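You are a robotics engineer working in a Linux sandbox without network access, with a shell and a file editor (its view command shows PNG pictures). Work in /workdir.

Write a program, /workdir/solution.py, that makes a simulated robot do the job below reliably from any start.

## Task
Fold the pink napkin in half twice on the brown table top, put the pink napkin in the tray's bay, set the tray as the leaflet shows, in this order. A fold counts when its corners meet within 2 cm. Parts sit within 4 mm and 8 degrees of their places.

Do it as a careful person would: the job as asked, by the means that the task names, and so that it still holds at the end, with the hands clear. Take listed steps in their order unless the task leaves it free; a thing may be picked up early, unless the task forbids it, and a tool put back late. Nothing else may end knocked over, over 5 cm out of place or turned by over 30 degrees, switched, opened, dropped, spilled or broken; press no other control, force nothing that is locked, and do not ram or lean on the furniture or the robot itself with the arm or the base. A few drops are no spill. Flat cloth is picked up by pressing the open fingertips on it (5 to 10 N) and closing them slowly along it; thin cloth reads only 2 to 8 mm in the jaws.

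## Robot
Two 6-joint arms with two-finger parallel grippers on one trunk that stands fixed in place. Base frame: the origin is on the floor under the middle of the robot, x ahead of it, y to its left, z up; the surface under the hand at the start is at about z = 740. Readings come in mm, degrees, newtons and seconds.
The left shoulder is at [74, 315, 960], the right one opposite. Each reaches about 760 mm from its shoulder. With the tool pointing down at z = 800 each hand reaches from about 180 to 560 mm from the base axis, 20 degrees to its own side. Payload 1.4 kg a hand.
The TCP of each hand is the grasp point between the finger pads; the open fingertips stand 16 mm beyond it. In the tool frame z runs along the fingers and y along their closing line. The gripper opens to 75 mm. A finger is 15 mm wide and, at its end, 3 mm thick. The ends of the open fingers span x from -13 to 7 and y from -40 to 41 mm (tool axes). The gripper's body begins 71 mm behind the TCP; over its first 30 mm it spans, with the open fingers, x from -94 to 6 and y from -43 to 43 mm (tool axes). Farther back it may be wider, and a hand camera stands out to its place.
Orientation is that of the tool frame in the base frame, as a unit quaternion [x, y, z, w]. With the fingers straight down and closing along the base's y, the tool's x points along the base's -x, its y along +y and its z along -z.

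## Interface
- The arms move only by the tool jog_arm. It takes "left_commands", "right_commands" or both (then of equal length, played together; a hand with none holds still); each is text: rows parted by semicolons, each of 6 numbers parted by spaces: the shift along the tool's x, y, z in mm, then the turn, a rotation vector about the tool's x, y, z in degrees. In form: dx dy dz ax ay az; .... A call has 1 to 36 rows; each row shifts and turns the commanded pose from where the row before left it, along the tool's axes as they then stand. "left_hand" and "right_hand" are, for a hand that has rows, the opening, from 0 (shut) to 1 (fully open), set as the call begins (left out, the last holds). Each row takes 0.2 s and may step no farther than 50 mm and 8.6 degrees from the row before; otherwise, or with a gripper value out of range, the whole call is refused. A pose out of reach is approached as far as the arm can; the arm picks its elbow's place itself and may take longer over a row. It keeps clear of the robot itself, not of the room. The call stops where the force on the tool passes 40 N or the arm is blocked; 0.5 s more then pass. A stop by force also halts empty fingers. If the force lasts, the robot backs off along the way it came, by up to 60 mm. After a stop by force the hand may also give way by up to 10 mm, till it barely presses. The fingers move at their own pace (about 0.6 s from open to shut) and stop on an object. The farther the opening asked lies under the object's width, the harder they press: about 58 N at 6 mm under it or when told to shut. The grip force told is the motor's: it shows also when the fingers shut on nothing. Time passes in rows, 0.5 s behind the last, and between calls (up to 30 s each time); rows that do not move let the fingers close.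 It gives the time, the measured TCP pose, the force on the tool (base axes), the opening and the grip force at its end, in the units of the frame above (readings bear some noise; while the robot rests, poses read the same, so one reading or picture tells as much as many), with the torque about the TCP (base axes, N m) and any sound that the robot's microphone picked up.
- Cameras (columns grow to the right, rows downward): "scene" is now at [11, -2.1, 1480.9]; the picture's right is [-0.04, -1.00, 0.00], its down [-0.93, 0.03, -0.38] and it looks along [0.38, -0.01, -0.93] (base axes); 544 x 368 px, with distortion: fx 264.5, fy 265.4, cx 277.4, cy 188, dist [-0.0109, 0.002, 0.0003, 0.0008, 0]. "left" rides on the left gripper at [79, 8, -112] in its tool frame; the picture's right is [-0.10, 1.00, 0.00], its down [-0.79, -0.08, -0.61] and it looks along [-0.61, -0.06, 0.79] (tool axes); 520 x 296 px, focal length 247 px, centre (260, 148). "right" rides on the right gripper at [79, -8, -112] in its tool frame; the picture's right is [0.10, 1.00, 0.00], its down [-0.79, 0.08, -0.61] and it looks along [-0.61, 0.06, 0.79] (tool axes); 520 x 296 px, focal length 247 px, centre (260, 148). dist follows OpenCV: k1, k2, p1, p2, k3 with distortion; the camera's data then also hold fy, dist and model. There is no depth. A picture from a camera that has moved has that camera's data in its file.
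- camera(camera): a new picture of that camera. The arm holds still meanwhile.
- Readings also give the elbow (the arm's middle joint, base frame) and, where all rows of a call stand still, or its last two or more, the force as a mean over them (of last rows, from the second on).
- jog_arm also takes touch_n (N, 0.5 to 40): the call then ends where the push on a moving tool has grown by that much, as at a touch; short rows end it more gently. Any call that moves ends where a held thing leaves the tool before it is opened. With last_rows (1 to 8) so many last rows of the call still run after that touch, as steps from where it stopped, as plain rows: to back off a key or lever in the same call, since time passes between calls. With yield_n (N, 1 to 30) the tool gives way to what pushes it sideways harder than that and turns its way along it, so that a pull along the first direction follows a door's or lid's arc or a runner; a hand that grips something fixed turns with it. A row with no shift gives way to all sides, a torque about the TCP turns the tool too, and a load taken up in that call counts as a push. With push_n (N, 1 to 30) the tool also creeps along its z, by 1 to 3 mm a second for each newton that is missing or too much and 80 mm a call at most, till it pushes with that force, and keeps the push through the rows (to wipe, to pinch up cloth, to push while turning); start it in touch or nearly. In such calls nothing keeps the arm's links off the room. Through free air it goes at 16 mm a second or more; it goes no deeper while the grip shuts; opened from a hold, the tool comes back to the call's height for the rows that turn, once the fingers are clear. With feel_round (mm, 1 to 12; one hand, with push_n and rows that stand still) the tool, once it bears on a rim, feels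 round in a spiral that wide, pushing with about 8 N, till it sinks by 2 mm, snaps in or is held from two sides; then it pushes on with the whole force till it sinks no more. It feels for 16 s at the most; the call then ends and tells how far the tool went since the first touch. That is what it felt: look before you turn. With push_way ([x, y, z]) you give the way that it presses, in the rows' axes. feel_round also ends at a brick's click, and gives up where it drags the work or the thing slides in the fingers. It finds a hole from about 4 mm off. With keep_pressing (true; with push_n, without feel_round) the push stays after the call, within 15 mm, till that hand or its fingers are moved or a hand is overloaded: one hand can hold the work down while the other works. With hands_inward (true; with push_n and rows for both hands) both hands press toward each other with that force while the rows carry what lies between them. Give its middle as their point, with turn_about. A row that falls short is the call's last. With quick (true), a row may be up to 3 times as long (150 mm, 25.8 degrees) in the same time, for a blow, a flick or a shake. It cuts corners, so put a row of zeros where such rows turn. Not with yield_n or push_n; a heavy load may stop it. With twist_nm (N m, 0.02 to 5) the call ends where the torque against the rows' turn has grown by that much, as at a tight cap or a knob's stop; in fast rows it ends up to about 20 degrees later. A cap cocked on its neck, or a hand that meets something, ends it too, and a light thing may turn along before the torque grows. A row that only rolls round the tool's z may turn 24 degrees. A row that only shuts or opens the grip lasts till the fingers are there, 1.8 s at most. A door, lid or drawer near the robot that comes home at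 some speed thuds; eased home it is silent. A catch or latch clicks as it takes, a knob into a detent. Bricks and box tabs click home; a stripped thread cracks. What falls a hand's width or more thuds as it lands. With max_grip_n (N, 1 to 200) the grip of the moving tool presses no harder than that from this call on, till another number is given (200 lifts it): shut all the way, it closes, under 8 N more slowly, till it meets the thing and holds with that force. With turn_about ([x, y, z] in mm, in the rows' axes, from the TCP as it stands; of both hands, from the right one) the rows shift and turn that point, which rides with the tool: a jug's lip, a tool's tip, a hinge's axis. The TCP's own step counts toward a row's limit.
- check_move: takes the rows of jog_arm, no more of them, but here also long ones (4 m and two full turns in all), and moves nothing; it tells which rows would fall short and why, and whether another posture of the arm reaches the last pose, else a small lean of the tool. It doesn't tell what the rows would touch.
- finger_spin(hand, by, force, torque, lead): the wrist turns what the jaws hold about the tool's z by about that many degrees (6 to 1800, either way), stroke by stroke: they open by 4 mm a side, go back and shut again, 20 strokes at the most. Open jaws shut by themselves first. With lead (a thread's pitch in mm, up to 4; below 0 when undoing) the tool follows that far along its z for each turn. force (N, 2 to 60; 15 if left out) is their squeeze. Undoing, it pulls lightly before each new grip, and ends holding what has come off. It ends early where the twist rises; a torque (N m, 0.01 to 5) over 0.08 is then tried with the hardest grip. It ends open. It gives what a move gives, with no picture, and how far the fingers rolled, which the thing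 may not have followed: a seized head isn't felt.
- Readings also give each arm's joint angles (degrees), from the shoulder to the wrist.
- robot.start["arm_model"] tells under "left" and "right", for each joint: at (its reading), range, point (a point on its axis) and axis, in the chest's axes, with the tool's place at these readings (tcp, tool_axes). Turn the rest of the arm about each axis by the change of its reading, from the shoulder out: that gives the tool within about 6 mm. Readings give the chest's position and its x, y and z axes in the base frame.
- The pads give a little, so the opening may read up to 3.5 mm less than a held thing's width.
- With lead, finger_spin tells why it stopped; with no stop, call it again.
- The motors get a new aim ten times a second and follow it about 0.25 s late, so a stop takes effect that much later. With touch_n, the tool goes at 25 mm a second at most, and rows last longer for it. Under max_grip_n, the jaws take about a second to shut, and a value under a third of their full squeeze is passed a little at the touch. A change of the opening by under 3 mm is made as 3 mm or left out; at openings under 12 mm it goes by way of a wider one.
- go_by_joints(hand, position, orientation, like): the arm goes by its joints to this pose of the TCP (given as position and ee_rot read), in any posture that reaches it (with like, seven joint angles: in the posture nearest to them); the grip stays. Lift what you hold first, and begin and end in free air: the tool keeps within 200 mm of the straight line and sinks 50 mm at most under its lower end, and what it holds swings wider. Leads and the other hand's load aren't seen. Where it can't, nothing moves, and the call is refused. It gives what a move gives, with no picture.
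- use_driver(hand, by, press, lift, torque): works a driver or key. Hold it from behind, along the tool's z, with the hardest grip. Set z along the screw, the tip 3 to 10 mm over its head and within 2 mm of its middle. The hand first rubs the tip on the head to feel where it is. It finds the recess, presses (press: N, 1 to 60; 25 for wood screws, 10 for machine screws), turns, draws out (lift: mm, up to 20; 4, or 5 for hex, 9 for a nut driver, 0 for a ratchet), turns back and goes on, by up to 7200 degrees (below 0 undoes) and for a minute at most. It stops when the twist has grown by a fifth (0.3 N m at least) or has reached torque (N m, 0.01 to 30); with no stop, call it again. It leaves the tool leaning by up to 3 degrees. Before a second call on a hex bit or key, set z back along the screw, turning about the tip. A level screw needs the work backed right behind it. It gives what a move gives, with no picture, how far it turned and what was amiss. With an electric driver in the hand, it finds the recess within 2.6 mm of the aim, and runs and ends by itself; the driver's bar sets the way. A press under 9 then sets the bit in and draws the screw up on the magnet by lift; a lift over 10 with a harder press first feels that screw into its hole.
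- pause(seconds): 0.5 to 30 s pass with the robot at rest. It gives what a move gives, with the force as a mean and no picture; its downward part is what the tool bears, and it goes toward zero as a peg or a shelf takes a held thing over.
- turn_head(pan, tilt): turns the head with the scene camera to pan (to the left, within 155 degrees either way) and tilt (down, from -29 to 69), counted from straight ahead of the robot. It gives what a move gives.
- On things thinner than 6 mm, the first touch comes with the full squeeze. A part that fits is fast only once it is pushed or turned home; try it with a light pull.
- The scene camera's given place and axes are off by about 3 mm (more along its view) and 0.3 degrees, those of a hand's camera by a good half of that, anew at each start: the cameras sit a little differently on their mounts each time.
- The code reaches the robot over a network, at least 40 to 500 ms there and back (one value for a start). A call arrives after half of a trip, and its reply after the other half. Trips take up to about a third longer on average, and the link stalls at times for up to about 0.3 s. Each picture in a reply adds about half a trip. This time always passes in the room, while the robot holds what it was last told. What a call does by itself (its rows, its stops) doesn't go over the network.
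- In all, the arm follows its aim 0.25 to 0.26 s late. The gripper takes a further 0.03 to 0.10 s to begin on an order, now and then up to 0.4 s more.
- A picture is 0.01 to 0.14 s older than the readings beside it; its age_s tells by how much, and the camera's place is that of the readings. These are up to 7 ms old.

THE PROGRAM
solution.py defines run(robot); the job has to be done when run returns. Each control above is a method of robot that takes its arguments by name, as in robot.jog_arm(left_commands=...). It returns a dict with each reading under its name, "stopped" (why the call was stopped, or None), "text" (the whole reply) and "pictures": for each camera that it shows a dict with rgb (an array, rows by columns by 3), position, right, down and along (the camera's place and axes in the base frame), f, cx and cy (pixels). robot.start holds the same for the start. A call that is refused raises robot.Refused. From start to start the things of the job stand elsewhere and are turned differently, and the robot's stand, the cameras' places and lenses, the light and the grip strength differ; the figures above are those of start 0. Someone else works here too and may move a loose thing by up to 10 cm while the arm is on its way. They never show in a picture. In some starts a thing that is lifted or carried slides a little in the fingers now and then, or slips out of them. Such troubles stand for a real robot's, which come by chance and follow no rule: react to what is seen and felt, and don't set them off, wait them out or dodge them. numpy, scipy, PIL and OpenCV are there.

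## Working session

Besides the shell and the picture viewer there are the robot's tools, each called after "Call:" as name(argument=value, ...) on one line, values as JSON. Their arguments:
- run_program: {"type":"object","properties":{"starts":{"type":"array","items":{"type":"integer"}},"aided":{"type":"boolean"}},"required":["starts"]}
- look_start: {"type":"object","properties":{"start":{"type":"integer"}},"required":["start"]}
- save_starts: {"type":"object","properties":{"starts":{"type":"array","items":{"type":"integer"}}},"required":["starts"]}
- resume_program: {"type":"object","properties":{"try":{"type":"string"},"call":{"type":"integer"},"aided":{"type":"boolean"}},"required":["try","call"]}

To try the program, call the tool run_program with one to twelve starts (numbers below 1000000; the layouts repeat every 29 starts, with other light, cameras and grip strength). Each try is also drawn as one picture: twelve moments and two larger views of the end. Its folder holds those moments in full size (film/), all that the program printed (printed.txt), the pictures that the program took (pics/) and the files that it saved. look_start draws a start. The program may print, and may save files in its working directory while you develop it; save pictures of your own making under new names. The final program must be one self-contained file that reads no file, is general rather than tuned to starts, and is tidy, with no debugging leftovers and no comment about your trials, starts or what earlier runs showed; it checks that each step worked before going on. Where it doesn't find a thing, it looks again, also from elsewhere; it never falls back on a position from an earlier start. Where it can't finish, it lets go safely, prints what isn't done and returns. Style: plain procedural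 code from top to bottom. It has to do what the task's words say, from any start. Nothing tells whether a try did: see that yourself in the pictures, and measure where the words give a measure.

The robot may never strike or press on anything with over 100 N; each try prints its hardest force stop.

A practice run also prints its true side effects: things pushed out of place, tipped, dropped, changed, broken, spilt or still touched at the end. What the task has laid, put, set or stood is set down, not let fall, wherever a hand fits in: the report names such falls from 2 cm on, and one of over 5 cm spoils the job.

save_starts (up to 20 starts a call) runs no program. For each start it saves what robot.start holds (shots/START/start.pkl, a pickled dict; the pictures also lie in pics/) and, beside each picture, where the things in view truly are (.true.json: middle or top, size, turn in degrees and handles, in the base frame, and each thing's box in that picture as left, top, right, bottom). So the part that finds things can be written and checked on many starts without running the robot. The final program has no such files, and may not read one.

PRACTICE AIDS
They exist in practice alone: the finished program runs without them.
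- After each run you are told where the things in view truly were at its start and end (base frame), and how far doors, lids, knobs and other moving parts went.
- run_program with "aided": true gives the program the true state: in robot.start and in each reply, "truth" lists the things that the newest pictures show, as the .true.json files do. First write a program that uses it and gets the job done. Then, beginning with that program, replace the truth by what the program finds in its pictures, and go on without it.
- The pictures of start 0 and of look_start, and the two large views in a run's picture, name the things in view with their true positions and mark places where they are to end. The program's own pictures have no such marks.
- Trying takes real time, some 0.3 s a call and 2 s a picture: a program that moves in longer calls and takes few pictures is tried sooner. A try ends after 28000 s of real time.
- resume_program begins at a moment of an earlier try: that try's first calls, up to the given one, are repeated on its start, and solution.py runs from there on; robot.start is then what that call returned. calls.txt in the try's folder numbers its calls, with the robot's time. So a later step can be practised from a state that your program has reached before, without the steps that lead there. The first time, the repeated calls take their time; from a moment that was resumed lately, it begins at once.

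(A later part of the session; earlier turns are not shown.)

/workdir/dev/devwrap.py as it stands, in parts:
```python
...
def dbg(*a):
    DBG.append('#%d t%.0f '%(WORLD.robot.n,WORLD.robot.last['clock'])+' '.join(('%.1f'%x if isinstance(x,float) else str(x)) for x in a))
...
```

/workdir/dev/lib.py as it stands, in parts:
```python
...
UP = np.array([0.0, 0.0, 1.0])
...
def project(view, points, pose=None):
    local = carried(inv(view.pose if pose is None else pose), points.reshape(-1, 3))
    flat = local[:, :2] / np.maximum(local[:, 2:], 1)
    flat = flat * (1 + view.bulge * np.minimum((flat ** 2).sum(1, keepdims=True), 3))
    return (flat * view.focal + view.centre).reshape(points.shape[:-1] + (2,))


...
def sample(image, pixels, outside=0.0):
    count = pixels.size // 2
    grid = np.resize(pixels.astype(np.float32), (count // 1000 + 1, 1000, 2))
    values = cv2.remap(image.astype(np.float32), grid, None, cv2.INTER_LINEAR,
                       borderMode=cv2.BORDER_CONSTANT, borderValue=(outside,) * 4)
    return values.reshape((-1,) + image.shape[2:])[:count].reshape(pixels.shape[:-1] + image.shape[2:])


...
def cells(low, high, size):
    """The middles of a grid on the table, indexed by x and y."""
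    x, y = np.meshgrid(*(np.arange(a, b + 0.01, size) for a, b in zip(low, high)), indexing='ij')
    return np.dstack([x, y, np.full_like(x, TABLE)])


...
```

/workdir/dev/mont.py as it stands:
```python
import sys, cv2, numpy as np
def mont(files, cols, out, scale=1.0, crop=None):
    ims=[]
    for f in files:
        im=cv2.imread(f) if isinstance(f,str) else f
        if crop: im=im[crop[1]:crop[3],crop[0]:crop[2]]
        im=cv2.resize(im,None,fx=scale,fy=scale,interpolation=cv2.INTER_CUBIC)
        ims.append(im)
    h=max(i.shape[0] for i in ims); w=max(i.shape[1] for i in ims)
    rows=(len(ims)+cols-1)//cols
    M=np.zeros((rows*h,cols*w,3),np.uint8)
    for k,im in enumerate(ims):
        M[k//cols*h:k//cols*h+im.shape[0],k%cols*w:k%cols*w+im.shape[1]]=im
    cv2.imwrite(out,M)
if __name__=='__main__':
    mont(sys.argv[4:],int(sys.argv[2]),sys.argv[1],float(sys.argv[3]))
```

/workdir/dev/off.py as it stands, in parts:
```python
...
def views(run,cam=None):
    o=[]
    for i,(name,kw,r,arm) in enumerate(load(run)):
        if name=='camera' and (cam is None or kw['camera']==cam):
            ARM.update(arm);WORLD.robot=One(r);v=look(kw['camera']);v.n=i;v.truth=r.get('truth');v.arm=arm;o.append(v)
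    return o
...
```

```bash
cd /workdir/dev; cat src/60_main.py devwrap.py; cat src/38_survey.py
```

```text
# ---------------------------------------------------------------- the job

def put_aside(hand):
    """Set the load down on the table, at a spot where the hand has room, or else where it is."""
    load = ARM[hand].load
    if foot(hand)[2] < TABLE + 110 and ground_at(foot(hand)[None])[0]:
        glide(hand, raised(tool(hand), TABLE + 115 - 55 * (load.kind != 'rose') - foot(hand)[2]), 6, free=False)
    spots = np.vstack([free_spots(load.thing, relay_point())[:4], free_spots(load.thing, foot(hand), 200)[:4]])
    for goals in [shift(spots)] * (load.kind != 'rose') + [lying_poses(load.thing, spots)]:
        tools, rating, _ = best_poses(hand, load.thing, goals, inv(load.pose), load.width + 8, [12, 25])
        for pose in tools[rating > 0][np.argsort(-rating[rating > 0])[:9:4]]:
            if travel(hand, raised(pose, 16)):
                return set_down(hand, pose @ load.pose)
    lower(hand, tool(hand), tool(hand)[2, 3] - TABLE)
    release(hand, load_pose(hand))


def free_hands():
    """After a mishap: set down what is still held, and take both hands up."""
    take_readings(WORLD.robot.pause(seconds=1))
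    for arm in ARM.values():
        arm.push = np.zeros(3)
        if arm.load and not holds_load(arm):
            arm.load = None
    empty = [hand for hand in SIDE if ARM[hand].load is None]
    hanging = {hand: line(tool(hand), raised(tool(hand), TABLE + 40 - fingertips(hand)[2]), 9) for hand in empty
               if holds_cloth(hand) and ARM[hand].squeeze > 5 and fingertips(hand)[2] > TABLE + 50}
    if hanging:
        follow(hanging, free=False)
    for hand in empty:
        if tool(hand)[2, 3] < TABLE + 220:
            let_go(hand, 16)
    for hand in set(SIDE) - set(empty):
        travel(OTHER[hand], parking_pose(OTHER[hand]))
        put_aside(hand)
    park_both()


def persist(action, attempts=8):
    """Do a step, and try it again after a mishap."""
    for attempt in range(attempts):
        try:
            if attempt:
                free_hands()
                survey(anew=attempt % 2 == 0)
            return action()
        except Mishap as mishap:
            print('A mishap: %s.' % mishap)
            dbg('MISHAP', mishap)  # DEV
            last = mishap
    raise last


def with_room(cloth_step):
    """A step on the napkin. Where the hands lack room, more is cleared away; at last they lean far inward."""
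    def action():
        pitches = np.array([0, 10, 20, 30, -6, -14, -25, -35])
        for margin, count in ((30, 6), (55, 6), (85, 6), (85, 8)):
            try:
                clear_around_napkin(margin)
                return cloth_step(pitches[:count])
            except Crowded as crowded:
                dbg('CROWDED', margin)  # DEV
                last = crowded
        raise last
    return action


def get_ready():
    """Find everything on the table, and the errors of both arms."""
    start_arms(WORLD.robot.start)
    rise_from_start()
    for pan, tilt in ((0, 60), (-10, 64), (8, 56), (0, 67)):
        take_readings(WORLD.robot.turn_head(pan=pan, tilt=tilt))
        scene = look('scene')
        if find_fittings(scene):
            break
    else:
        raise Mishap('the tray is not to be seen')
    find_things([scene], [])
    for hand in SIDE:
        if not any(calibrate(hand, find_napkin()) for _ in range(3)):
            raise Mishap('the %s camera does not agree with the head camera' % hand)
        if hand == 'left':
            survey(anew=True)


def run(robot):
    WORLD.robot = robot
    jobs = [('turn the napkin over', with_room(turn_napkin_over)), ('fold it', with_room(first_fold)),
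            ('fold it again', second_fold), ('put it in the bay', put_napkin_in_bay)]
    jobs += [('set the ' + step.kind, lambda step=step: set_part(step)) for step in STEPS]
    done = 0
    try:
        get_ready()
        checkpoint(0)  # DEV
        for _, action in jobs:
            persist(action)
            done += 1
            checkpoint(done)  # DEV
    except Mishap as mishap:
        print('Stopped, because %s. Not done: %s.' % (mishap, ', '.join(name for name, _ in jobs[done:])))
    for _ in range(3):
        try:
            return free_hands()
        except Mishap as mishap:
            print('A mishap while letting go: %s.' % mishap)

# ================= DEV
import pickle, time, copy, traceback
np.set_printoptions(precision=1,suppress=True,linewidth=170)
class Stop(Exception): pass
STOP=99;START=None
LOG=[];TRUTH={};LASTT=[]
class Proxy:
    def __init__(s,r):
        s.r=r;s.start=r.start;s.Refused=r.Refused;s.n=0;s.note('start',{},dict(r.start))
    def note(s,name,kw,r):
        r={k:v for k,v in r.items()}
        if 'clock' in r: s.last=r
        if r.get('truth'): LASTT[:]=r['truth']
        for t in r.get('truth') or []:
            k=t['name'].split()[-1];c=t.get('centre',t.get('top'))
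            if k=='flute':
                ks=[q for q in ('flute','flute2') if q in TRUTH]
                d=[norm(np.subtract(TRUTH[q]['centre'],c)) for q in ks]
                k=ks[int(np.argmin(d))] if d and (min(d)<60 or len(d)==2) else ('flute2' if d else 'flute')
            TRUTH[k]=t
        LOG.append((name,kw,r,copy.deepcopy(ARM)))
    def __getattr__(s,name):
        def f(**kw):
            s.n+=1
            try: r=getattr(s.r,name)(**kw)
            except s.Refused as e:
                s.n-=1;LOG.append((name,kw,{'refused':str(e)},None));dbg('REFUSED',name,str(e)[:150]);raise
            s.note(name,kw,r)
            if r.get('stopped'): dbg('STOPPED',r['stopped'],{k:v for k,v in kw.items() if 'comm' not in k})
            return r
        return f
DBG=[]
def dbg(*a):
    DBG.append('#%d t%.0f '%(WORLD.robot.n,WORLD.robot.last['clock'])+' '.join(('%.1f'%x if isinstance(x,float) else str(x)) for x in a))
def checkpoint(tag):
    if START is not None and isinstance(tag,int) and tag<=START: return
    w={k:v for k,v in vars(WORLD).items() if k!='robot'}
    pickle.dump((WORLD.robot.n,ARM,w,TRUTH),open('ck_%s.pkl'%tag,'wb'));dbg('CHECKPOINT',tag)
    if tag in (1,2,3,4,10): r4('NAP%d'%tag)
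    if tag==STOP: look('scene');raise Stop()
def truth_world():
    WORLD.things=[]
    for k,t in TRUTH.items():
        kind=k.rstrip('2');c=np.array(t.get('centre',t.get('top')))
        if kind in PROFILE:
            WORLD.things.append(Record(kind=kind,pose=shift(c)@turn(Z,t['yaw'])@turn(Y,t['tilt'])@shift([0,0,-height_of(kind)/2])))
        if kind=='tray': WORLD.tray=shift([*c[:2],TABLE])@turn(Z,t['yaw']+90)
        if kind=='leaflet': WORLD.leaflet=shift([*c[:2],TABLE])@turn(Z,t['yaw']+90)@shift([-96,0,0])
_run=globals().get('run')
def run(robot):
    WORLD.robot=Proxy(robot)
    if START is not None:
        global get_ready,persist
        _persist=persist;n=[0]
        def get_ready(): restore()
        def persist(a,*k):
            n[0]+=1
            if n[0]>START: return _persist(a,*k)
    try: (globals().get('body') or _run)(WORLD.robot)
    except Stop: pass
    except Exception: dbg('EXC',*[l.strip()[:110] for l in traceback.format_exc().split('\n') if l.strip() and not set(l.strip())<=set('~^')][-3:])
    finally:
        pickle.dump(LOG,open('log.pkl','wb'));open('dbg.txt','w').write('\n'.join(DBG)+'\n')
LAYOUT={(603,378):0,(278,215):1,(583,229):2,(562,297):3,(503,307):4,(424,164):5,(528,261):6,(493,328):7,(749,272):8,(621,155):9,(356,279):10,(326,409):11,(502,239):12,(342,347):13,(661,153):14,(300,249):15,(758,259):16,(437,183):17,(525,255):18,(363,192):19,(657,259):20,(432,391):21,(733,363):22,(296,235):23,(618,318):24,(591,390):25,(444,197):26,(335,436):27,(672,304):28}
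def layout():
    c=TRUTH['bottle']['centre'][:2];return LAYOUT[min(LAYOUT,key=lambda k:norm(np.subtract(k,c)))]
def nap(tag=''):
    t=TRUTH['napkin'];c=np.array(t['own_corners']);dbg(tag,'NAP',c.astype(int).tolist(),'top',t['top_z'],'open',t['lies_open']);return c
def restore():
    import base64
    st=WORLD.robot.start;cks=[pickle.loads(base64.b64decode(c)) for c in CK]
    n,arm,w,t=min(cks,key=lambda c:sum(norm(place_of(chain(h,c[1][h].joints)[-1])-st[h+'_position']) for h in SIDE) if 'left_position' in st else 0)
    for a in arm.values():
        pass
    ARM.update(arm);vars(WORLD).update(w);TRUTH.update(t);WORLD.robot.n=n
def gaps(tag=''):
    T=nap(tag);d=norm(T[:,None,:2]-T[None,:,:2],axis=-1);dbg('GAPS',d[np.triu_indices(4,1)].round())
def C(): return np.array(TRUTH['napkin']['own_corners']) if AIDED() else np.zeros((4,3))
def r4(tag):
    if not AIDED(): return dbg(tag,[ARM[h].width for h in SIDE])
    c=C();r=c-c[0];d=norm(c[:,None]-c[None],axis=-1)
    s=('c3',r[3].astype(int),'c1',r[1].astype(int),'c2-c1',(c[2]-c[1]).astype(int)) if d.max()>100 else ('x',r[:,0].astype(int),'y',r[:,1].astype(int),'z',r[:,2].astype(int),'MAX',d.max())
    dbg(tag,'c0',c[0].astype(int),*s,'top',TRUTH['napkin']['top_z']-740,[ARM[h].width for h in SIDE])

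def true_c(kind,near):
    c=[t for t in LASTT if t['name'].split()[-1]==kind]
    return min(c,key=lambda t:norm(np.subtract(t['centre'],near))) if c else None
def tell_left(thing,pose,agree,seat):
    t=true_c(thing.kind,middle_of(thing)) if AIDED() else None
    o=['left',thing.kind,'%.2f'%agree,I(place_of(thing.pose-pose))]
    if t is not None: o+=['true',I(np.array(t['centre'])-middle_of(Record(kind=thing.kind,pose=pose))),'t%d'%t['tilt']]
    dbg(*o)
def AIDED(): return bool(TRUTH)
def tell_things():
    o=[]
    for t in WORLD.things:
        if t.seat is None:
            c=middle_of(t);d=min([norm((np.array(u['centre'])-c)[:2]) for k,u in TRUTH.items() if k.rstrip('2')==t.kind],default=-1)
            o.append('%s%s %d/%d %s'%(t.kind[:2],'' if upright(t) else '_',100*t.score,100*t.agree,('%d'%d if d<9 else '!!%d'%d)))
    dbg(len(WORLD.things),' | '.join(o))
def show_plan(thing,p):
    dbg('plan',p.hand,thing.kind,'h%d p%d w%d'%(p.grip[2,3],round(np.degrees(np.arccos(-p.grip[2,2]))),p.width),I(place_of(p.take)[:2]),'to',I(place_of(p.goal)[:2]),'room %d'%p.room)
def true_hole(step):
    T=TRUTH['tray'];return place_of(shift([*T['centre'][:2],TABLE])@turn(Z,T['yaw']+90)@shift([HOLE_X,HOLES[step.hole][0],8+step.rim]))
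def true_rel(step):
    est=load_pose('right');h=height_of(step.kind)/2
    t=true_c(step.kind,place_of(est)+h*UP)
    if t is None: return np.full(3,99.),-1
    return np.array(t['centre'])-h*est[:3,2]-true_hole(step),t['tilt']
def I(v): return ','.join('%d'%round(x) for x in v)
def tell_aim(step,mouth,ahead):
    if not AIDED(): return
    rel,tilt=true_rel(step);dbg('AIM err',I(foot('right')-mouth-step.beyond*ahead-rel),'t%d'%tilt)
def tell_depth(tag,step,mouth,aim=None):
    o='%s %d'%(tag,mouth[2]-foot('right')[2])
    if aim is not None: o+='[%s]'%I((foot('right')-place_of(aim))[:2])
    if AIDED() and LOOKS:
        look('right');rel,tilt=true_rel(step);o+='(%s t%d)'%(I(rel),tilt)
    dbg('D',o)
LOOKS=False


# ---------------------------------------------------------------- finding the things

# Coloured bands of the things: the tints against the table's, and from what height to what height.
BANDS = {'bottle': [((-0.44, -0.04, -0.38), 50, 122), ((0.11, -0.3, 0.0), 138, 182)],
         'sleeve': [((0.33, -0.04, -0.3), 30, 44)],
         'vase': [((-0.29, 0.22, 0.15), 12, 78)],
         'block': [((0.04, -0.18, 0.25), 25, 43)],
         'flute': [((-0.21, 0.16, -0.55), 118, 118)],
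         'rose': [((0.55, 0.2, -0.15), 106, 110), ((-0.3, -0.03, -0.15), 4, 90)]}
LYING_BANDS = {**BANDS, 'sleeve': [((0.25, -0.04, 0.0), 8, 40)],
               'flute': [((-0.15, 0.09, 0.47), 12, 106)]}
KINDS = ('bottle', 'sleeve', 'vase', 'block', 'flute', 'flute', 'rose')


def table_cells(size):
    return cells(WORLD.table[:2] - TABLE_HALF + 12, WORLD.table[:2] + TABLE_HALF - 12, size).reshape(-1, 3)


def likeness(view, colour):
    """How much each pixel has this colour, from 0 for the table's own colour to 1."""
    if not hasattr(view, 'tints'):
        spots = table_cells(12)
        pixels = project(view, spots[gap_to_fittings(spots + 5 * UP) > 10])[None]
        bare = sample(view.hidden | napkin_mask(view), pixels, 1.0)[0] == 0
        view.tints = tints(view)
        if bare.sum() > 12:
            WORLD.wood[view.camera] = np.median(sample(view.tints, pixels)[0][bare], 0)
        view.tints -= WORLD.wood.get(view.camera, WORLD.wood['scene'])
    weights = np.array([1, 1, 0.3])
    return np.clip(1.2 - 1.3 * norm((view.tints - colour) * weights, axis=-1) / norm(colour * weights), 0, 1)


def colour_scores(views, kind, poses):
    """How well the pictures show a thing's colours at each pose, and other colours beside it."""
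    axes, total = poses[:, None, :3, 2], 0
    bands = (BANDS if poses[0, 2, 2] > 0.8 else LYING_BANDS)[kind]
    for colour, low, high in bands:
        z = np.linspace(low, high, int((high - low) / 16) + 1 + (high > low))[:, None]
        middles, radius, found, seen = place_of(poses)[:, None] + z * axes, radius_at(kind, z), 0, 0
        for view in views:
            side = unit(np.cross(axes, place_of(view.pose) - middles))
            ways = np.array([0 * side, side, -side, np.cross(side, axes), np.cross(axes, side)])
            inside = project(view, middles + 0.55 * radius * ways)
            beside = project(view, middles + (radius + 7) * ways[1:3])
            image = likeness(view, colour) * ~view.hidden
            weight = 1 - sample(view.hidden, inside, 1.0).mean(0)
            found += (sample(image, inside).mean(0) - 0.8 * weight * sample(image, beside).mean(0)).mean(1)
            seen += weight.mean(1)
        total += found / (seen + 0.3)
    return total / len(bands)


def lying_pose(kind, point, yaw, along=0.5):
    """A thing on its side with its top toward a heading and this share of its length over a point."""
    slope = {'rose': 7.0, 'flute': 3.0}.get(kind, 0.0)
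    rest = 9.5 if kind == 'rose' else max(radius for _, radius in PROFILE[kind])
    middle = point + (0.5 - along) * height_of(kind) * level(yaw) + rest * UP
    return shift(middle) @ turn(Z, yaw) @ turn(Y, 90 - slope) @ shift([0, 0, -height_of(kind) / 2])


def lying_candidates(views, kind, spots):
    """Poses on the side that have the first coloured band where that colour shows most."""
    colour, low, high = LYING_BANDS[kind][0]
    along = (low + high) / 2 / height_of(kind)
    lifted = spots + radius_at(kind, (low + high) / 2) * UP
    shown = sum(sample(likeness(view, colour) * ~view.hidden, project(view, lifted)) for view in views)
    spots = spots[np.argsort(-shown)[:250]]
    return np.concatenate([lying_pose(kind, spots, yaw, along) for yaw in np.arange(0.0, 360, 6)])


def surface_points(thing):
    heights = np.linspace(0, height_of(thing.kind), int(height_of(thing.kind) / 12) + 2)[:, None, None]
    return carried(thing.pose, radius_at(thing.kind, heights) * level(np.arange(0, 360, 30)) + heights * UP)


def hide(view, things):
    """The view with these things masked."""
    slices = [rings[k:k + 2].reshape(-1, 3) for rings in map(surface_points, things) for k in range(len(rings) - 1)]
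    return Record(**{**vars(view), 'hidden': view.hidden | covered(view, slices, 1)})


def middle_of(thing):
    return place_of(thing.pose @ shift([0, 0, height_of(thing.kind) / 2]))


def upright(thing):
    return thing.pose[2, 2] > 0.8


def loose_things():
    return [thing for thing in WORLD.things if thing.seat is None]


def forget(thing):
    WORLD.things = [other for other in WORLD.things if other is not thing]


def refit(views, thing, off=7):
    """Fit a thing that rests on the table or, less evenly, on the tray. Gives how well its outline agrees."""
    rough = ground_at(surface_points(thing)).any()
    spread = [off, off, 2 + 4 * rough, 0.5 + 4 * rough, 0.5 + 4 * rough, 0.5 if upright(thing) else 5]
    pose, agree = fit_thing(views, thing, thing.pose, spread, shift(middle_of(thing)))
    if agree > 0.3:
        thing.pose = pose
    return agree


def search(views, kind, spots):
    """The thing that the pictures show best. One that has been upset may lie on its side."""
    choices = [] if kind == 'rose' else [shift(spots)]
    if kind == 'rose' or (WORLD.surveyed and kind != 'block'):
        choices.append(lying_candidates(views, kind, spots))
    found = []
    for poses in choices:
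        scores = colour_scores(views, kind, poses)
        thing = Record(kind=kind, pose=poses[scores.argmax()], score=scores.max(), seat=None, agree=0, shown=0)
        found.append(thing)
        if kind in ('flute', 'sleeve') and not upright(thing):
            reversed_pose = nudged(thing.pose, shift(middle_of(thing)), np.array([0, 0, 0, 0, 0, 180.0]))
            found.append(Record(**{**vars(thing), 'pose': reversed_pose}))
    for thing in found * (kind != 'block'):
        thing.agree = np.nan_to_num(refit(views, thing))
    return max(found, key=lambda thing: thing.score + thing.agree)


def find_things(views, known):
    """Add what is missing to the things known, the clearest first. Gives whether all were seen."""
    WORLD.things, kinds, views = list(known), list(KINDS), [hide(view, known) for view in views]
    for thing in known:
        kinds.remove(thing.kind)
    for kind in kinds:
        spots = table_cells(4)
        if WORLD.surveyed and kind != 'block':
            spots += ground_at(spots)[:, None] * UP
        above = spots + (20 if WORLD.surveyed else 10) * UP
        gaps = [gap_to_fittings(above)] + [gap_to_thing(thing, above) for thing in WORLD.things]
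        thing = search(views, kind, spots[np.min(gaps, 0) > (-4 if kind == 'rose' else 4)])
        if thing.score > (0.4 if upright(thing) else 0.2):
            WORLD.things.append(thing)
            views = [hide(view, [thing]) for view in views]
    return len(WORLD.things) == len(KINDS)


def showing(view, thing):
    """How well a picture shows a thing at or just beside its place."""
    beside = cells((-8, -8), (8, 8), 4).reshape(-1, 3) - TABLE * UP
    return colour_scores([view], thing.kind, shift(beside) @ thing.pose).max()


def find_tray_again(scene):
    tray, agree = fit_tray(scene, WORLD.tray, hide(scene, WORLD.things).hidden)
    if agree > 70:
        WORLD.tray = levelled(tray)
    else:
        find_fittings(scene)
    for thing in WORLD.things:
        if thing.seat is not None:
            thing.pose = WORLD.tray @ thing.seat


def tours(known):
    """Lists of (target, yaw, pitch) for closer looks: at what has been found anew, then all over."""
    if known and len(WORLD.things) == len(KINDS):
        yield [(middle_of(thing), yaw, pitch) for thing in WORLD.things[len(known):]
               for yaw, pitch in ((0, -10), (50, 25), (-50, 25))]
    for stops in (((-250, 355, 0, -10), (0, 335, 0, 0), (-170, 5, 0, 0)),
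                  ((-130, 315, 50, 20), (-130, 235, -50, 20)),
                  ((-100, -250, 0, 10), (-100, -350, 45, 25))):
        yield [(WORLD.table + [x, y, 30], yaw, pitch) for x, y, yaw, pitch in stops]


def survey(anew=False):
    """Look whether all stands where it was, and find what does not from several sides."""
    park_both()
    scene = look('scene')
    find_tray_again(scene)
    doubted = [kind for kind in KINDS if anew and (kind != 'block' or not WORLD.surveyed)]
    known = [thing for thing in WORLD.things if thing.seat is not None
             or (thing.kind not in doubted and showing(scene, thing) > 0.5 * thing.shown - 0.05)]
    if len(known) < len(KINDS):
        dbg('survey lost', *['%s %.2f/%.2f' % (t.kind[:2], showing(scene, t), t.shown) for t in WORLD.things if known and not any(t is k for k in known)])  # DEV
        views = [scene]
        find_things(views, known)
        for tour in tours(known):
            for target, yaw, pitch in tour:
                hand = 'left' if target[1] > WORLD.table[1] - 150 else 'right'
                views += filter(None, [peek(hand, target, yaw, pitch, distance=400, slant=24)])
            park_both()
            if find_things(views, known):
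                break
        tell_things()  # DEV
    WORLD.surveyed = True
    for thing in WORLD.things:
        thing.shown = showing(scene, thing)
```

```bash
cd /workdir/dev; cat src/30_vision.py; cat off.py; cat t53.py; cat t50.py; cat t52.py
```

```text
# ---------------------------------------------------------------- pictures

def camera_pose(view, errors):
    return true_pose(view.camera, view.joints, errors) @ shift(errors[9:]) @ view.mount


def project(view, points, pose=None):
    local = carried(inv(view.pose if pose is None else pose), points.reshape(-1, 3))
    flat = local[:, :2] / np.maximum(local[:, 2:], 1)
    flat = flat * (1 + view.bulge * np.minimum((flat ** 2).sum(1, keepdims=True), 3))
    return (flat * view.focal + view.centre).reshape(points.shape[:-1] + (2,))


def on_plane(view, pixels, height, pose=None):
    """Where the rays of these pixels meet a level plane."""
    pose = view.pose if pose is None else pose
    flat = (pixels - view.centre) / view.focal
    flat = flat / (1 + view.bulge * (flat ** 2).sum(-1, keepdims=True))
    rays = flat @ pose[:3, :2].T + pose[:3, 2]
    return place_of(pose) + rays * (height - pose[2, 3]) / np.minimum(rays[..., 2:], -0.02)


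def sample(image, pixels, outside=0.0):
    count = pixels.size // 2
    grid = np.resize(pixels.astype(np.float32), (count // 1000 + 1, 1000, 2))
    values = cv2.remap(image.astype(np.float32), grid, None, cv2.INTER_LINEAR,
                       borderMode=cv2.BORDER_CONSTANT, borderValue=(outside,) * 4)
    return values.reshape((-1,) + image.shape[2:])[:count].reshape(pixels.shape[:-1] + image.shape[2:])


def covered(view, point_sets, grow=0):
    """The mask of the convex hulls of these point sets."""
    mask = np.zeros(view.rgb.shape[:2], np.uint8)
    for points in point_sets:
        pixels = np.clip(project(view, points), -3000, 3000).round().astype(np.int32)
        cv2.fillConvexPoly(mask, cv2.convexHull(pixels), 1)
    return cv2.dilate(mask, np.ones((2 * grow + 1,) * 2, np.uint8)) > 0


def look(camera):
    """A picture with its camera's true pose and a mask of what the own fingers hide."""
    raw = WORLD.robot.camera(camera=camera)['pictures'][camera]
    pose = shift(raw['position'])
    pose[:3, :3] = np.transpose([raw['right'], raw['down'], raw['along']])
    view = Record(camera=camera, rgb=np.asarray(raw['rgb'], np.float32), pose=pose,
                  focal=np.array([raw['f'], raw.get('fy', raw['f'])]),
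                  centre=np.array([raw['cx'], raw['cy']]), bulge=raw.get('dist', [0])[0])
    view.hidden = np.zeros(view.rgb.shape[:2], bool)
    if camera in ARM:
        arm = ARM[camera]
        view.joints, view.mount = arm.joints, inv(chain(camera, arm.joints)[-1]) @ pose
        view.pose = camera_pose(view, arm.errors)
        fingers = [finger_points(arm.width, side) for side in (1, -1)]
        pieces = [points[abs(points[:, 2] - z) < 7] for points in fingers for z in FINGER[1:, 0] + 6]
        pieces.append(np.array(list(product((-88, 8), (-50, 50), (-62, -90)))))
        view.hidden = covered(view, [carried(tool(camera), points) for points in pieces], 5)
    for hand in set(SIDE) - {camera}:
        points, radii = body_points(hand, tool(hand), ARM[hand].width)
        depths = carried(inv(view.pose), points)[:, 2]
        mask = view.hidden.astype(np.uint8)
        for pixel, radius, depth in zip(project(view, points), radii + 7, depths):
            if depth > 40:
                cv2.circle(mask, tuple(int(v) for v in pixel), int(radius * view.focal[0] / depth), 1, -1)
        view.hidden = mask > 0
    return view


def find_edges(view, image, pixels, normals, reach, blocked=None, rising=None):
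    """Along each normal, where the image rises most steeply, and by how much a pixel.

    In an image of several planes any change counts, except at the pixels marked as rising.
    """
    steps = np.arange(-reach - 0.5, reach + 0.51, 0.25)
    spots = pixels[:, None] + steps[:, None] * normals[:, None]
    values = sample(image, spots)
    slopes = values[:, 4:] - values[:, :-4]
    if image.ndim == 3:
        slopes = np.where(rising[:, None], slopes.sum(-1), norm(slopes, axis=-1))
    best = slopes.argmax(1)
    good = sample(view.hidden if blocked is None else blocked, spots, 1.0).max(1) == 0
    good &= (best > 0) & (best < slopes.shape[1] - 1)
    return pixels + steps[2:-2][best, None] * normals, slopes.max(1) * good


def tints(view, blur=0.8):
    """Log ratios of red to green and of blue to green, and the log brightness."""
    logs = np.log(cv2.GaussianBlur(view.rgb, (0, 0), blur) + 4)
    return np.dstack([logs[..., 0] - logs[..., 1], logs[..., 2] - logs[..., 1], logs.mean(-1)])


# ---------------------------------------------------------------- the napkin's outline

def true_tints(view):
    """Tints against the robot's own grey, which fills the foot of every picture."""
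    colours = tints(view)
    return np.moveaxis(colours - np.median(colours[-30:, 200:320], (0, 1)), -1, 0)


def napkin_mask(view):
    red, blue, bright = true_tints(view)
    pink = (red + blue > 0.14) & (blue > -0.07) & (red > 0.07) & (red < 0.62) & (bright > 0.2) & ~view.hidden
    pink = cv2.morphologyEx(pink.astype(np.uint8), cv2.MORPH_OPEN, np.ones((3, 3)))
    count, labels, stats, _ = cv2.connectedComponentsWithStats(pink, connectivity=4)
    sizes = stats[1:, cv2.CC_STAT_AREA]
    return np.isin(labels, 1 + np.flatnonzero(sizes > max(150, 0.08 * sizes.max(initial=0))))


def napkin_edge(view):
    """Pixels along the napkin's outline, in order. Seen from the head, the arms may cross it."""
    mask = napkin_mask(view)
    contours = cv2.findContours(mask.astype(np.uint8), cv2.RETR_EXTERNAL, cv2.CHAIN_APPROX_NONE)[0]
    if not contours:
        return np.zeros((0, 2))
    pixels = np.vstack(contours)[:, 0].astype(float)
    rise = np.gradient(cv2.GaussianBlur(mask.astype(np.float32), (0, 0), 2))
    inward = unit(sample(np.dstack(rise[::-1]), pixels))
    image = cv2.GaussianBlur(view.rgb[..., 0] + view.rgb[..., 2], (0, 0), 0.7)
    pixels, steep = find_edges(view, image, pixels, inward, 3)
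    red, blue, _ = true_tints(view)
    on_wood = sample(red - blue, pixels - 3 * inward) > 0.17
    at_edge = gap_to_edge(on_plane(view, pixels, TABLE)) < 25
    return pixels[(steep > 0.35 * np.percentile(steep, 80) + 3) & (on_wood | at_edge | (view.camera in ARM))]


# ---------------------------------------------------------------- calibration

def outline_field(outline):
    """A function that gives the signed distance of points from a closed outline."""
    middle = outline.mean(0)[:2]
    mask = np.zeros((1400, 1400), np.uint8)
    cv2.fillPoly(mask, [((outline[:, :2] - middle) * 32 + 700 * 16).round().astype(np.int32)], 1, shift=4)
    field = cv2.distanceTransform(1 - mask, cv2.DIST_L2, 0) - cv2.distanceTransform(mask, cv2.DIST_L2, 0)
    field = cv2.GaussianBlur(field.astype(float) / 2, (0, 0), 4)
    return lambda points: map_coordinates(
        field, ((points[:, :2] - middle) * 2 + 700).T[::-1], order=1, mode='nearest')


def fit_errors(hand, views, outline):
    """Fit the arm's errors so that its views of the napkin agree with the head camera's.

    The head camera's outline is coarse, so it may swell as a whole and at each of some knots.
    """
    field, middle, knots = outline_field(outline), outline.mean(0), np.arange(0, 360, 12)
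    spread = np.r_[np.full(6, 3.0), 6, 6, 4, np.full(3, 1.7), 2.0, np.full(len(knots), 0.8)]

    def misses(guess):
        gaps = []
        for view in views:
            points = on_plane(view, view.edge, TABLE + 1.5, camera_pose(view, guess[:12]))
            swell = guess[12] + np.interp(heading(points - middle), knots, guess[13:], period=360)
            sharpness = 100 * (view.pose[2, 3] - TABLE) / ((points - place_of(view.pose)) ** 2).sum(1)
            gaps.append((field(points) - swell) * sharpness)
        return np.r_[np.concatenate(gaps), 0.4 * guess / spread]

    guess = np.zeros(len(spread))
    for scale in (10, 3, 1, 0.3):
        guess = least_squares(lambda g: soften(misses(g), scale, len(spread)), guess,
                              x_scale=spread, ftol=1e-3, max_nfev=25).x
    return guess[:12], 3 * np.median(abs(misses(guess)[:-len(spread)]))


def soften(misses, scale, priors=0):
    """Residuals whose squares give a Cauchy loss; the last ones, the priors, stay as they are."""
    soft = np.sign(misses) * scale * np.sqrt(np.log1p((misses / scale) ** 2))
    return np.where(np.arange(len(misses)) < len(misses) - priors, soft, misses)


def peek(hand, target, yaw=0, pitch=5, roll=0, distance=360, room=45, slant=31):
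    """A picture from about this side that has the target at a slant to the fingers."""
    tries = np.array(list(product((0, -20, 20, -45, 45), (0, 10, 20, 30, 45, -10), (0, 50, 100, 160, -40))))
    back = CAMERA + (distance + tries[:, 2:]) * turn(Y, -slant)[:3, 2]
    poses = tool_pose(target, bearing(hand, target) + yaw + tries[:, 0], pitch + tries[:, 1], roll) @ shift(-back)
    cost = abs(tries) @ [1, 1, 0.2]
    usable = (clearance(hand, poses) > room) & (leeway(hand, poses) > 7)
    for pose in poses[usable][cost[usable].argsort()][:3]:
        if travel(hand, pose, rooms=(room, 0.7 * room), **{hand + '_hand': 1.0}):
            return look(hand)
    return None


def calibrate(hand, outline):
    """Find the arm's errors from pictures of the flat napkin."""
    middle, views = (outline.max(0) + outline.min(0)) / 2, []
    for side in ((0, 5, 0), (45, 25, 0), (0, 35, 0), (-45, 25, 0), (0, 15, -60), (0, -15, 0), (0, 15, 60)):
        view = peek(hand, middle, *side)
        if view:
            view.edge = napkin_edge(view)[::3]
            views += [view] * (len(view.edge) > 40)
    if len(views) < 4:
        return False
    ARM[hand].errors, miss = fit_errors(hand, views, outline)
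    dbg('cal', hand, len(views), ARM[hand].errors, 'miss %.2f' % miss)  # DEV
    return miss < 1.5

import sys; sys.path.insert(0,'/workdir/dev')
import lib as L, numpy as np, pickle, cv2, json, copy, time
from lib import *
from mont import mont
from lg import shot, get
np.set_printoptions(precision=1,suppress=True,linewidth=170)
L.dbg=lambda *a: print(*[('%.1f'%x if isinstance(x,float) else x) for x in a])
class One:
    def __init__(s,r): s.r=r
    def camera(s,camera): return s.r
def load(run): return pickle.load(open(f'/workdir/runs/{run}/log.pkl','rb'))
def views(run,cam=None):
    o=[]
    for i,(name,kw,r,arm) in enumerate(load(run)):
        if name=='camera' and (cam is None or kw['camera']==cam):
            ARM.update(arm);WORLD.robot=One(r);v=look(kw['camera']);v.n=i;v.truth=r.get('truth');v.arm=arm;o.append(v)
    return o
def shotview(s,cam='scene'):
    d,th=shot(s);start_arms(d);WORLD.robot=One(d);return look(cam),th
def bgr(v,k=1): return cv2.resize(v.rgb[...,::-1].astype(np.uint8),None,fx=k,fy=k,interpolation=cv2.INTER_CUBIC)
def dots(im,px,k=1,c=(0,255,0),r=1):
    for p in np.reshape(px,(-1,2)):
        if abs(p).max()<5000: cv2.circle(im,tuple(((p+.5)*k-.5).round().astype(int).tolist()),r,c,-1)
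    return im
def world_from_shot(s):
    "truth world of a saved start; hands parked"
    d,th=shot(s);start_arms(d)
    for h in SIDE: ARM[h].joints=joints_for(h,parking_pose(h))
    WORLD.things=[];nap=None
    for t in th:
        kind=t['name'].split()[-1];c=np.array(t.get('centre',t.get('top')))
        if kind in PROFILE: WORLD.things.append(Record(kind=kind,seat=None,shown=0,pose=shift(c)@turn(Z,t['yaw'])@turn(Y,t['tilt'])@shift([0,0,-height_of(kind)/2])))
        if kind=='tray': WORLD.tray=shift([*c[:2],TABLE])@turn(Z,t['yaw']+90)
        if kind=='napkin': nap=np.array(t['own_corners'])
    lf=[t for t in th if t['name']=='leaflet']
    WORLD.leaflet=shift([*lf[0]['centre'][:2],TABLE])@turn(Z,lf[0]['yaw']+90)@shift([-96,0,0]) if lf else shift([nap[:,0].max()+25,nap[:,1].mean(),TABLE])
    WORLD.table=place_of(WORLD.tray)+[190,325,0]
    return nap
def truth_things(truth):
    o=[]
    for t in truth or []:
        kind=t['name'].split()[-1];c=np.array(t.get('centre',t.get('top')))
        if kind in PROFILE: o.append(Record(kind=kind,c=c,pose=shift(c)@turn(Z,t['yaw'])@turn(Y,t['tilt'])@shift([0,0,-height_of(kind)/2])))
        if kind=='tray': WORLD.tray=shift([*c[:2],TABLE])@turn(Z,t['yaw']+90)
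    WORLD.leaflet=shift([900,0,740]);WORLD.things=o
    return o
def draw(v,t,pose,k=2,im=None,c=(0,255,0)):
    im=bgr(v,k) if im is None else im
    p,n,m=seen_outline(v,t,pose)
    return dots(im,project(v,carried(pose,p)),k,c,1) if len(p) else im
def crop(im,v,t,pose,k,size=420):
    c=project(v,carried(pose,np.array([[0,0,height_of(t.kind)/2]])))[0]*k
    return cv2.getRectSubPix(im,(size,size),tuple(c.astype(float)))
import glob,re,sys,numpy as np
def nums(s): return [float(x) for x in re.findall(r'-?\d+\.?\d*',re.sub(r'c\d(-c\d)?','',s))]
print('run     |endx pit lean| widths | hang c3 c2-c1 | NAP1 c3 c1x c2-c1 top | yaw depth | pinch c3x c2x | NAP2 c3 c2-c1 z0 top')
for d in sorted(sum((glob.glob('../runs/'+g) for g in sys.argv[1:]),[])):
    L=[l.split(' ',2)[2] for l in open(d+'/dbg.txt').read().split('\n') if l.count(' ')>2]
    def last(tag,end):
        e=[i for i,l in enumerate(L) if l.startswith(end)]
        if not e: return None
        c=[l for l in L[:e[0]+1] if l.startswith(tag+' ')]
        return nums(c[-1][len(tag):]) if c else None
    a,h,n1,ln,p,n2,la=last('pinched','NAP1'),last('hang','NAP1'),last('NAP1','NAP1'),last('line','NAP2'),last('pinched','NAP2'),last('NAP2','NAP2'),last('lay','NAP1')
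    if not n2 or len(n2)<13 or len(n1)<13: continue
    bad='BAD' if max(abs(n2[3]),abs(n2[9]))>8 or abs(n2[4]+5)>6 or abs(n2[10]+10)>6 else ''
    print('%s %3s|%3d %3d %2d|%.1f %.1f|%3d %3d %3d %3d|%4d %3d %3d %4d %3d t%2d|%4.1f %3d|%4d %4d|%3d %3d %3d %3d z%d t%d %s'%(d[9:11],d[17:],la[0],la[3],la[5],a[-2],a[-1],h[3],h[4],h[9],h[10],n1[3],n1[4],n1[6],n1[9],n1[10],n1[12],ln[2],ln[4],p[3],p[9],n2[3],n2[4],n2[9],n2[10],n2[2]-740,n2[12],bad))
from off import *
import glob,re,os
ims=[]
for pat in sys.argv[1:]:
  for d in sorted(glob.glob('../runs/'+pat)):
    run=os.path.basename(d);txt=open(d+'/dbg.txt').read()
    m=re.findall(r'#(\d+) t\d+ NAP3 c0 \[(.*?)\]',txt)
    if not m: continue
    n=int(m[-1][0]);c=np.array(m[-1][1].split(),float)
    vs=[v for v in views(run,'scene') if v.n>=n]
    if not vs: continue
    v=vs[0];g=cells(c[:2]-[200,200],c[:2]+[40,40],1)[::-1,::-1]+4*UP
    im=sample(v.rgb,project(v,g))[...,::-1].astype(np.uint8).copy();cv2.putText(im,run[2:3]+' '+run[9:],(2,12),0,.45,(0,255,0),1);ims.append(im)
mont(ims,6,'/tmp/m.png')
from off import *
run=sys.argv[1];k=float(sys.argv[2]) if len(sys.argv)>2 else 1.3
ims=[]
for v in views(run):
    if v.camera!='scene':
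        im=bgr(v,k);cv2.putText(im,f'{v.camera} {v.n}',(5,15),0,.5,(0,255,0),1);ims.append(im)
mont(ims,2,'/tmp/m.png')
```

```bash
cd /workdir/dev; ls ../runs | sed 's/_start.*//' | uniq -c | tail -20; python3 t53.py '06[5-9]*' '070*'
```

```text
      1 054
      8 055
      1 056
      4 057
      1 058
      1 059
      3 060
      2 061
      2 062
      4 063
      3 064
      6 065
     12 066
      1 067
     12 068
     12 069
     12 070
      1 071
      1 072
      1 073
run     |endx pit lean| widths | hang c3 c2-c1 | NAP1 c3 c1x c2-c1 top | yaw depth | pinch c3x c2x | NAP2 c3 c2-c1 z0 top
66 116|520   0  0|2.3 2.3| 10  13  24   4|-187  17   2 -212  10 t17|-3.6 261|-135 -176| -3  -8  -6 -10 z2 t16 
66 117|520   0  0|1.8 2.2| -4  -5  -1 -12|-216  19 -30 -220  16 t16|-5.6 267|-174 -183|-31  -7 -30  -6 z1 t15 BAD
66 119|519   0  0|8.7 2.2| 39  15  -1  12|-211   9 -11 -221   8 t15|-3.1 268|-167 -189| -1  -8  -3  -6 z2 t13 
66 121|520   0  0|2.2 2.2| 29 -19   6  -3|-216 -14  14 -217 -18 t16| 2.5 268|-176 -183|-13 -30  -3  -7 z1 t13 BAD
66 130|589 -25  0|1.9 2.2|  1  -1  16 -20|-206 -13   3 -199 -17 t16| 1.8 261|-155 -165|  9 -11   2 -14 z1 t14 BAD
66 131|520   0  0|1.8 2.1| -6  12  -1   8|-188  23   1 -213  16 t18|-4.1 262|-151 -179| 10  -1  -3  -7 z3 t15 BAD
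66 135|520  -6  0|1.9 2.4|  3  -3  17  -2|-219  -2  -3 -217  -8 t16|-0.0 269|-181 -184|  2  -5  -2  -8 z2 t13 
66 138|593   0  0|2.2 1.9| 11  -6   9 -14|-214 -15  10 -211 -20 t17| 2.1 270|-180 -154|  1  -8  -6 -15 z1 t15 
66 142|520   0  0|2.0 2.0| 12 -11  25 -12|-215   0  -5 -215  -5 t16|-0.6 269|-175 -181|-30 -10   0  -8 z10 t20 BAD
68 145|520   0  0|2.4 1.9| 23  -3  13  -7|-216  -1  -6 -218  -6 t18|-0.4 269|-176 -184| -1  -5  -2 -11 z2 t14 
68 146|520   0  0|2.4 1.9|-39 -20  24  28|-180  24 -22 -210  35 t25|-9.8 261|-141 -168|  7  -8   9 -13 z2 t26 BAD
68 148|519   0  0|1.7 2.3| 21  -1  10  13|-178  23  -1 -214  19 t17|-1.4 238|-128 -148|-15  24  36  10 z2 t24 BAD
68 150|520   0  0|1.9 2.2| 23  -7   6  -7|-217 -11  13 -219 -14 t15| 3.7 232|-139 -143| 94  11 136   7 z1 t18 BAD
68 152|541   0  0|1.8 2.2| 37  13  23   4|-195  16  -4 -217  12 t17|-4.0 266|-153 -188|  5  -5  -1 -11 z2 t15 
68 155|537  -6  0|2.2 1.9|  1 -13  18   0|-217  -3  -2 -215  -8 t16| 0.6 269|-178 -184| -2  -5  -3  -9 z2 t13 
68 159|589 -25  0|1.8 2.2|  4  10  18  -5|-205  10  -2 -221   5 t19|-2.5 267|-172 -187|  3  -5   0 -10 z4 t15 
68 164|519  -6  0|2.2 1.8| -1  -5  25  -4|-217  -5   0 -215  -9 t17| 0.7 269|-180 -186| -2  -5  -3  -7 z2 t13 
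68 167|585   0  0|2.0 2.0| 14 -17   0   3|-215  -5 -12 -205 -13 t16| 0.0 270|-176 -177| -2  -4  -4  -9 z2 t15 
68 171|520   0  0|2.3 2.3| 25  -7  35  -9|-217   2  -6 -219  -1 t15|-0.7 268|-177 -183|  2  -5  -2 -11 z2 t15 
68 173|597  -6  0|2.2 2.2| 11  -3  32  -8|-218 -18  13 -212 -23 t17| 4.2 269|-179 -182|  1  -3   1 -10 z1 t15 
69   0|520   0  0|2.2 1.8| 21  -9  11   2|-217  -6  -7 -209 -10 t17| 1.0 267|-174 -181| -1  -5  -3 -10 z2 t14 
69  12|589  -6  0|1.6 2.3| 13   0   9  -8|-215  -3   4 -217  -7 t16| 1.0 271|-177 -185|  7  -3  -1 -11 z5 t15 
69 146|519   0  0|1.9 1.9|  7  10  23   8|-184  13  11 -212   4 t17|-1.6 260|-140 -180| -3  -6  -4  -9 z2 t15 
69 148|519   0  0|2.3 2.0| 15   0  14  13|-185  18   5 -218  15 t16|-4.7 261|-138 -180| -1  -5  -2 -10 z2 t14 
69 150|520   0  0|1.8 2.2|-30 -15   9  -4|-216 -12  12 -216 -15 t16| 2.8 271|-174 -185| -2  -4  -1  -8 z2 t14 
69 155|537   0  0|2.2 2.2| 15 -12  19  -5|-214   2  -4 -218  -2 t16|-0.0 268|-173 -185| -3  -3  -4  -9 z2 t13 
69 160|520   0  0|1.7 1.7| -9   0   5  -1|-208   7  -3 -218   3 t28|-1.0 170| -52   28|125  -9 194  -2 z13 t17 BAD
69 164|520  -6  0|2.2 1.8| 27  -7  21  -3|-219  -8   0 -214 -12 t17| 1.5 269|-180 -183| -1  -5  -3  -9 z2 t13 
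69  18|589 -25  0|1.7 2.3| 19  -8   3 -16|-214  -3  -8 -211  -7 t19|-0.7 263|-182 -178|  2  -8  -3 -13 z3 t14 
69   2|541   0  0|2.2 2.2| 16  -3  19 -10|-214   1  -1 -219  -5 t16|-0.6 269|-177 -185|  1  -5  -2 -10 z2 t15 
69  20|544   0  0|2.2 1.8| 15  -4  19  -8|-218 -12   7 -214 -16 t17| 2.7 270|-177 -183| -1  -4  -1  -9 z2 t14 
69   4|588   0  0|2.0 2.0| 19   0  24  -6|-214   7 -10 -219   2 t16|-1.9 270|-176 -186|  1  -3  -2 -10 z1 t15 
70 180|589   0  0|2.3 1.8| -3  -4  24  -9|-219 -14   7 -212 -16 t17| 3.1 271|-176 -183|  0  -4  -1  -9 z1 t14 
70 181|541   0  0|2.2 2.0|  9  -2  29  -6|-214  -4   2 -216  -9 t16| 0.2 271|-177 -184|  0  -5  -1 -12 z2 t15 
70 182|585   0  0|1.8 2.1| 16  -4  20  -9|-212  -2   4 -216  -8 t16| 0.7 268|-176 -186|  2  -4  -2 -11 z1 t15 
70 183|545  -6  0|2.1 2.1| -3  -9  16  -6|-220  -4  -3 -218  -8 t16| 0.2 270|-179 -184|  0  -3  -1  -8 z6 t15 
70 185|520   0  0|2.3 2.2| 23  -3  20   0|-217  -2  -1 -221  -5 t16|-0.7 271|-177 -187| -1  -6  -2 -10 z2 t15 
70 187|541  -6  0|2.2 2.2| 29   3  13  -3|-210   4  -8 -219   2 t16|-2.9 267|-176 -186| -3  -5  -4  -8 z2 t14 
70 188|589 -14 30|1.4 2.2| 31 -11  26 -13|-208   3   2 -218  -1 t25|-0.7 268|-155 -187|-33  11  -1   7 z1 t16 BAD
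70 190|596   0  0|1.9 2.4|  1   1  21  -6|-209   3   0 -220  -2 t16|-1.6 269|-178 -185|  2  -5  -1 -10 z1 t15 
70 191|520  -6  0|1.6 1.9|  5   4  12 -13|-214   1  -8 -214  -5 t17|-1.3 271|-178 -186|  3  -5  -2 -12 z4 t15 
70 195|588   0  0|2.2 1.8|  6  -6  23 -14|-218 -25  19 -210 -26 t17| 5.6 269|-177 -178|  1  -4  -1 -10 z2 t15 
70 196|593   0  0|2.3 1.9|  5 -10  15  -8|-222 -20  -2 -202 -24 t15| 4.3 270|-183 -144|  1 -10 -13 -17 z1 t15 BAD
```

```bash
cd /workdir/dev; cat > t54.py <<'E'
from off import *
import glob,re,os
# rectified scene views after given checkpoints: t54.py tag glob...
tag=sys.argv[1];ims=[]
for pat in sys.argv[2:]:
  for d in sorted(glob.glob('../runs/'+pat)):
    run=os.path.basename(d);txt=open(d+'/dbg.txt').read()
    m=re.findall(r'#(\d+) t\d+ %s c0'%tag,txt)
    if not m: continue
    n=int(m[-1])
    vs=[v for v in views(run,'scene') if v.n>=n]
    if not vs: continue
    v=vs[0];c=np.array([t for t in v.truth if t['name'].endswith('napkin')][0]['own_corners']);mid=(c.max(0)+c.min(0))[:2]/2+[15,0]
    g=cells(mid-[190,190],mid+[190,190],1)[::-1,::-1]+4*UP
    im=sample(v.rgb,project(v,g))[...,::-1]
    im=np.clip((im-60)*1.4,0,255).astype(np.uint8).copy();cv2.putText(im,run[1:3]+' '+run[9:],(2,12),0,.45,(0,255,0),1)
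    for p in c: cv2.circle(im,(int(mid[1]+190-p[1]),int(mid[0]+190-p[0])),2,(255,0,0),-1)
    ims.append(im)
mont(ims,4,'/tmp/m.png')
E
python3 t54.py NAP1 '070*'
```

```text
(no output)
```

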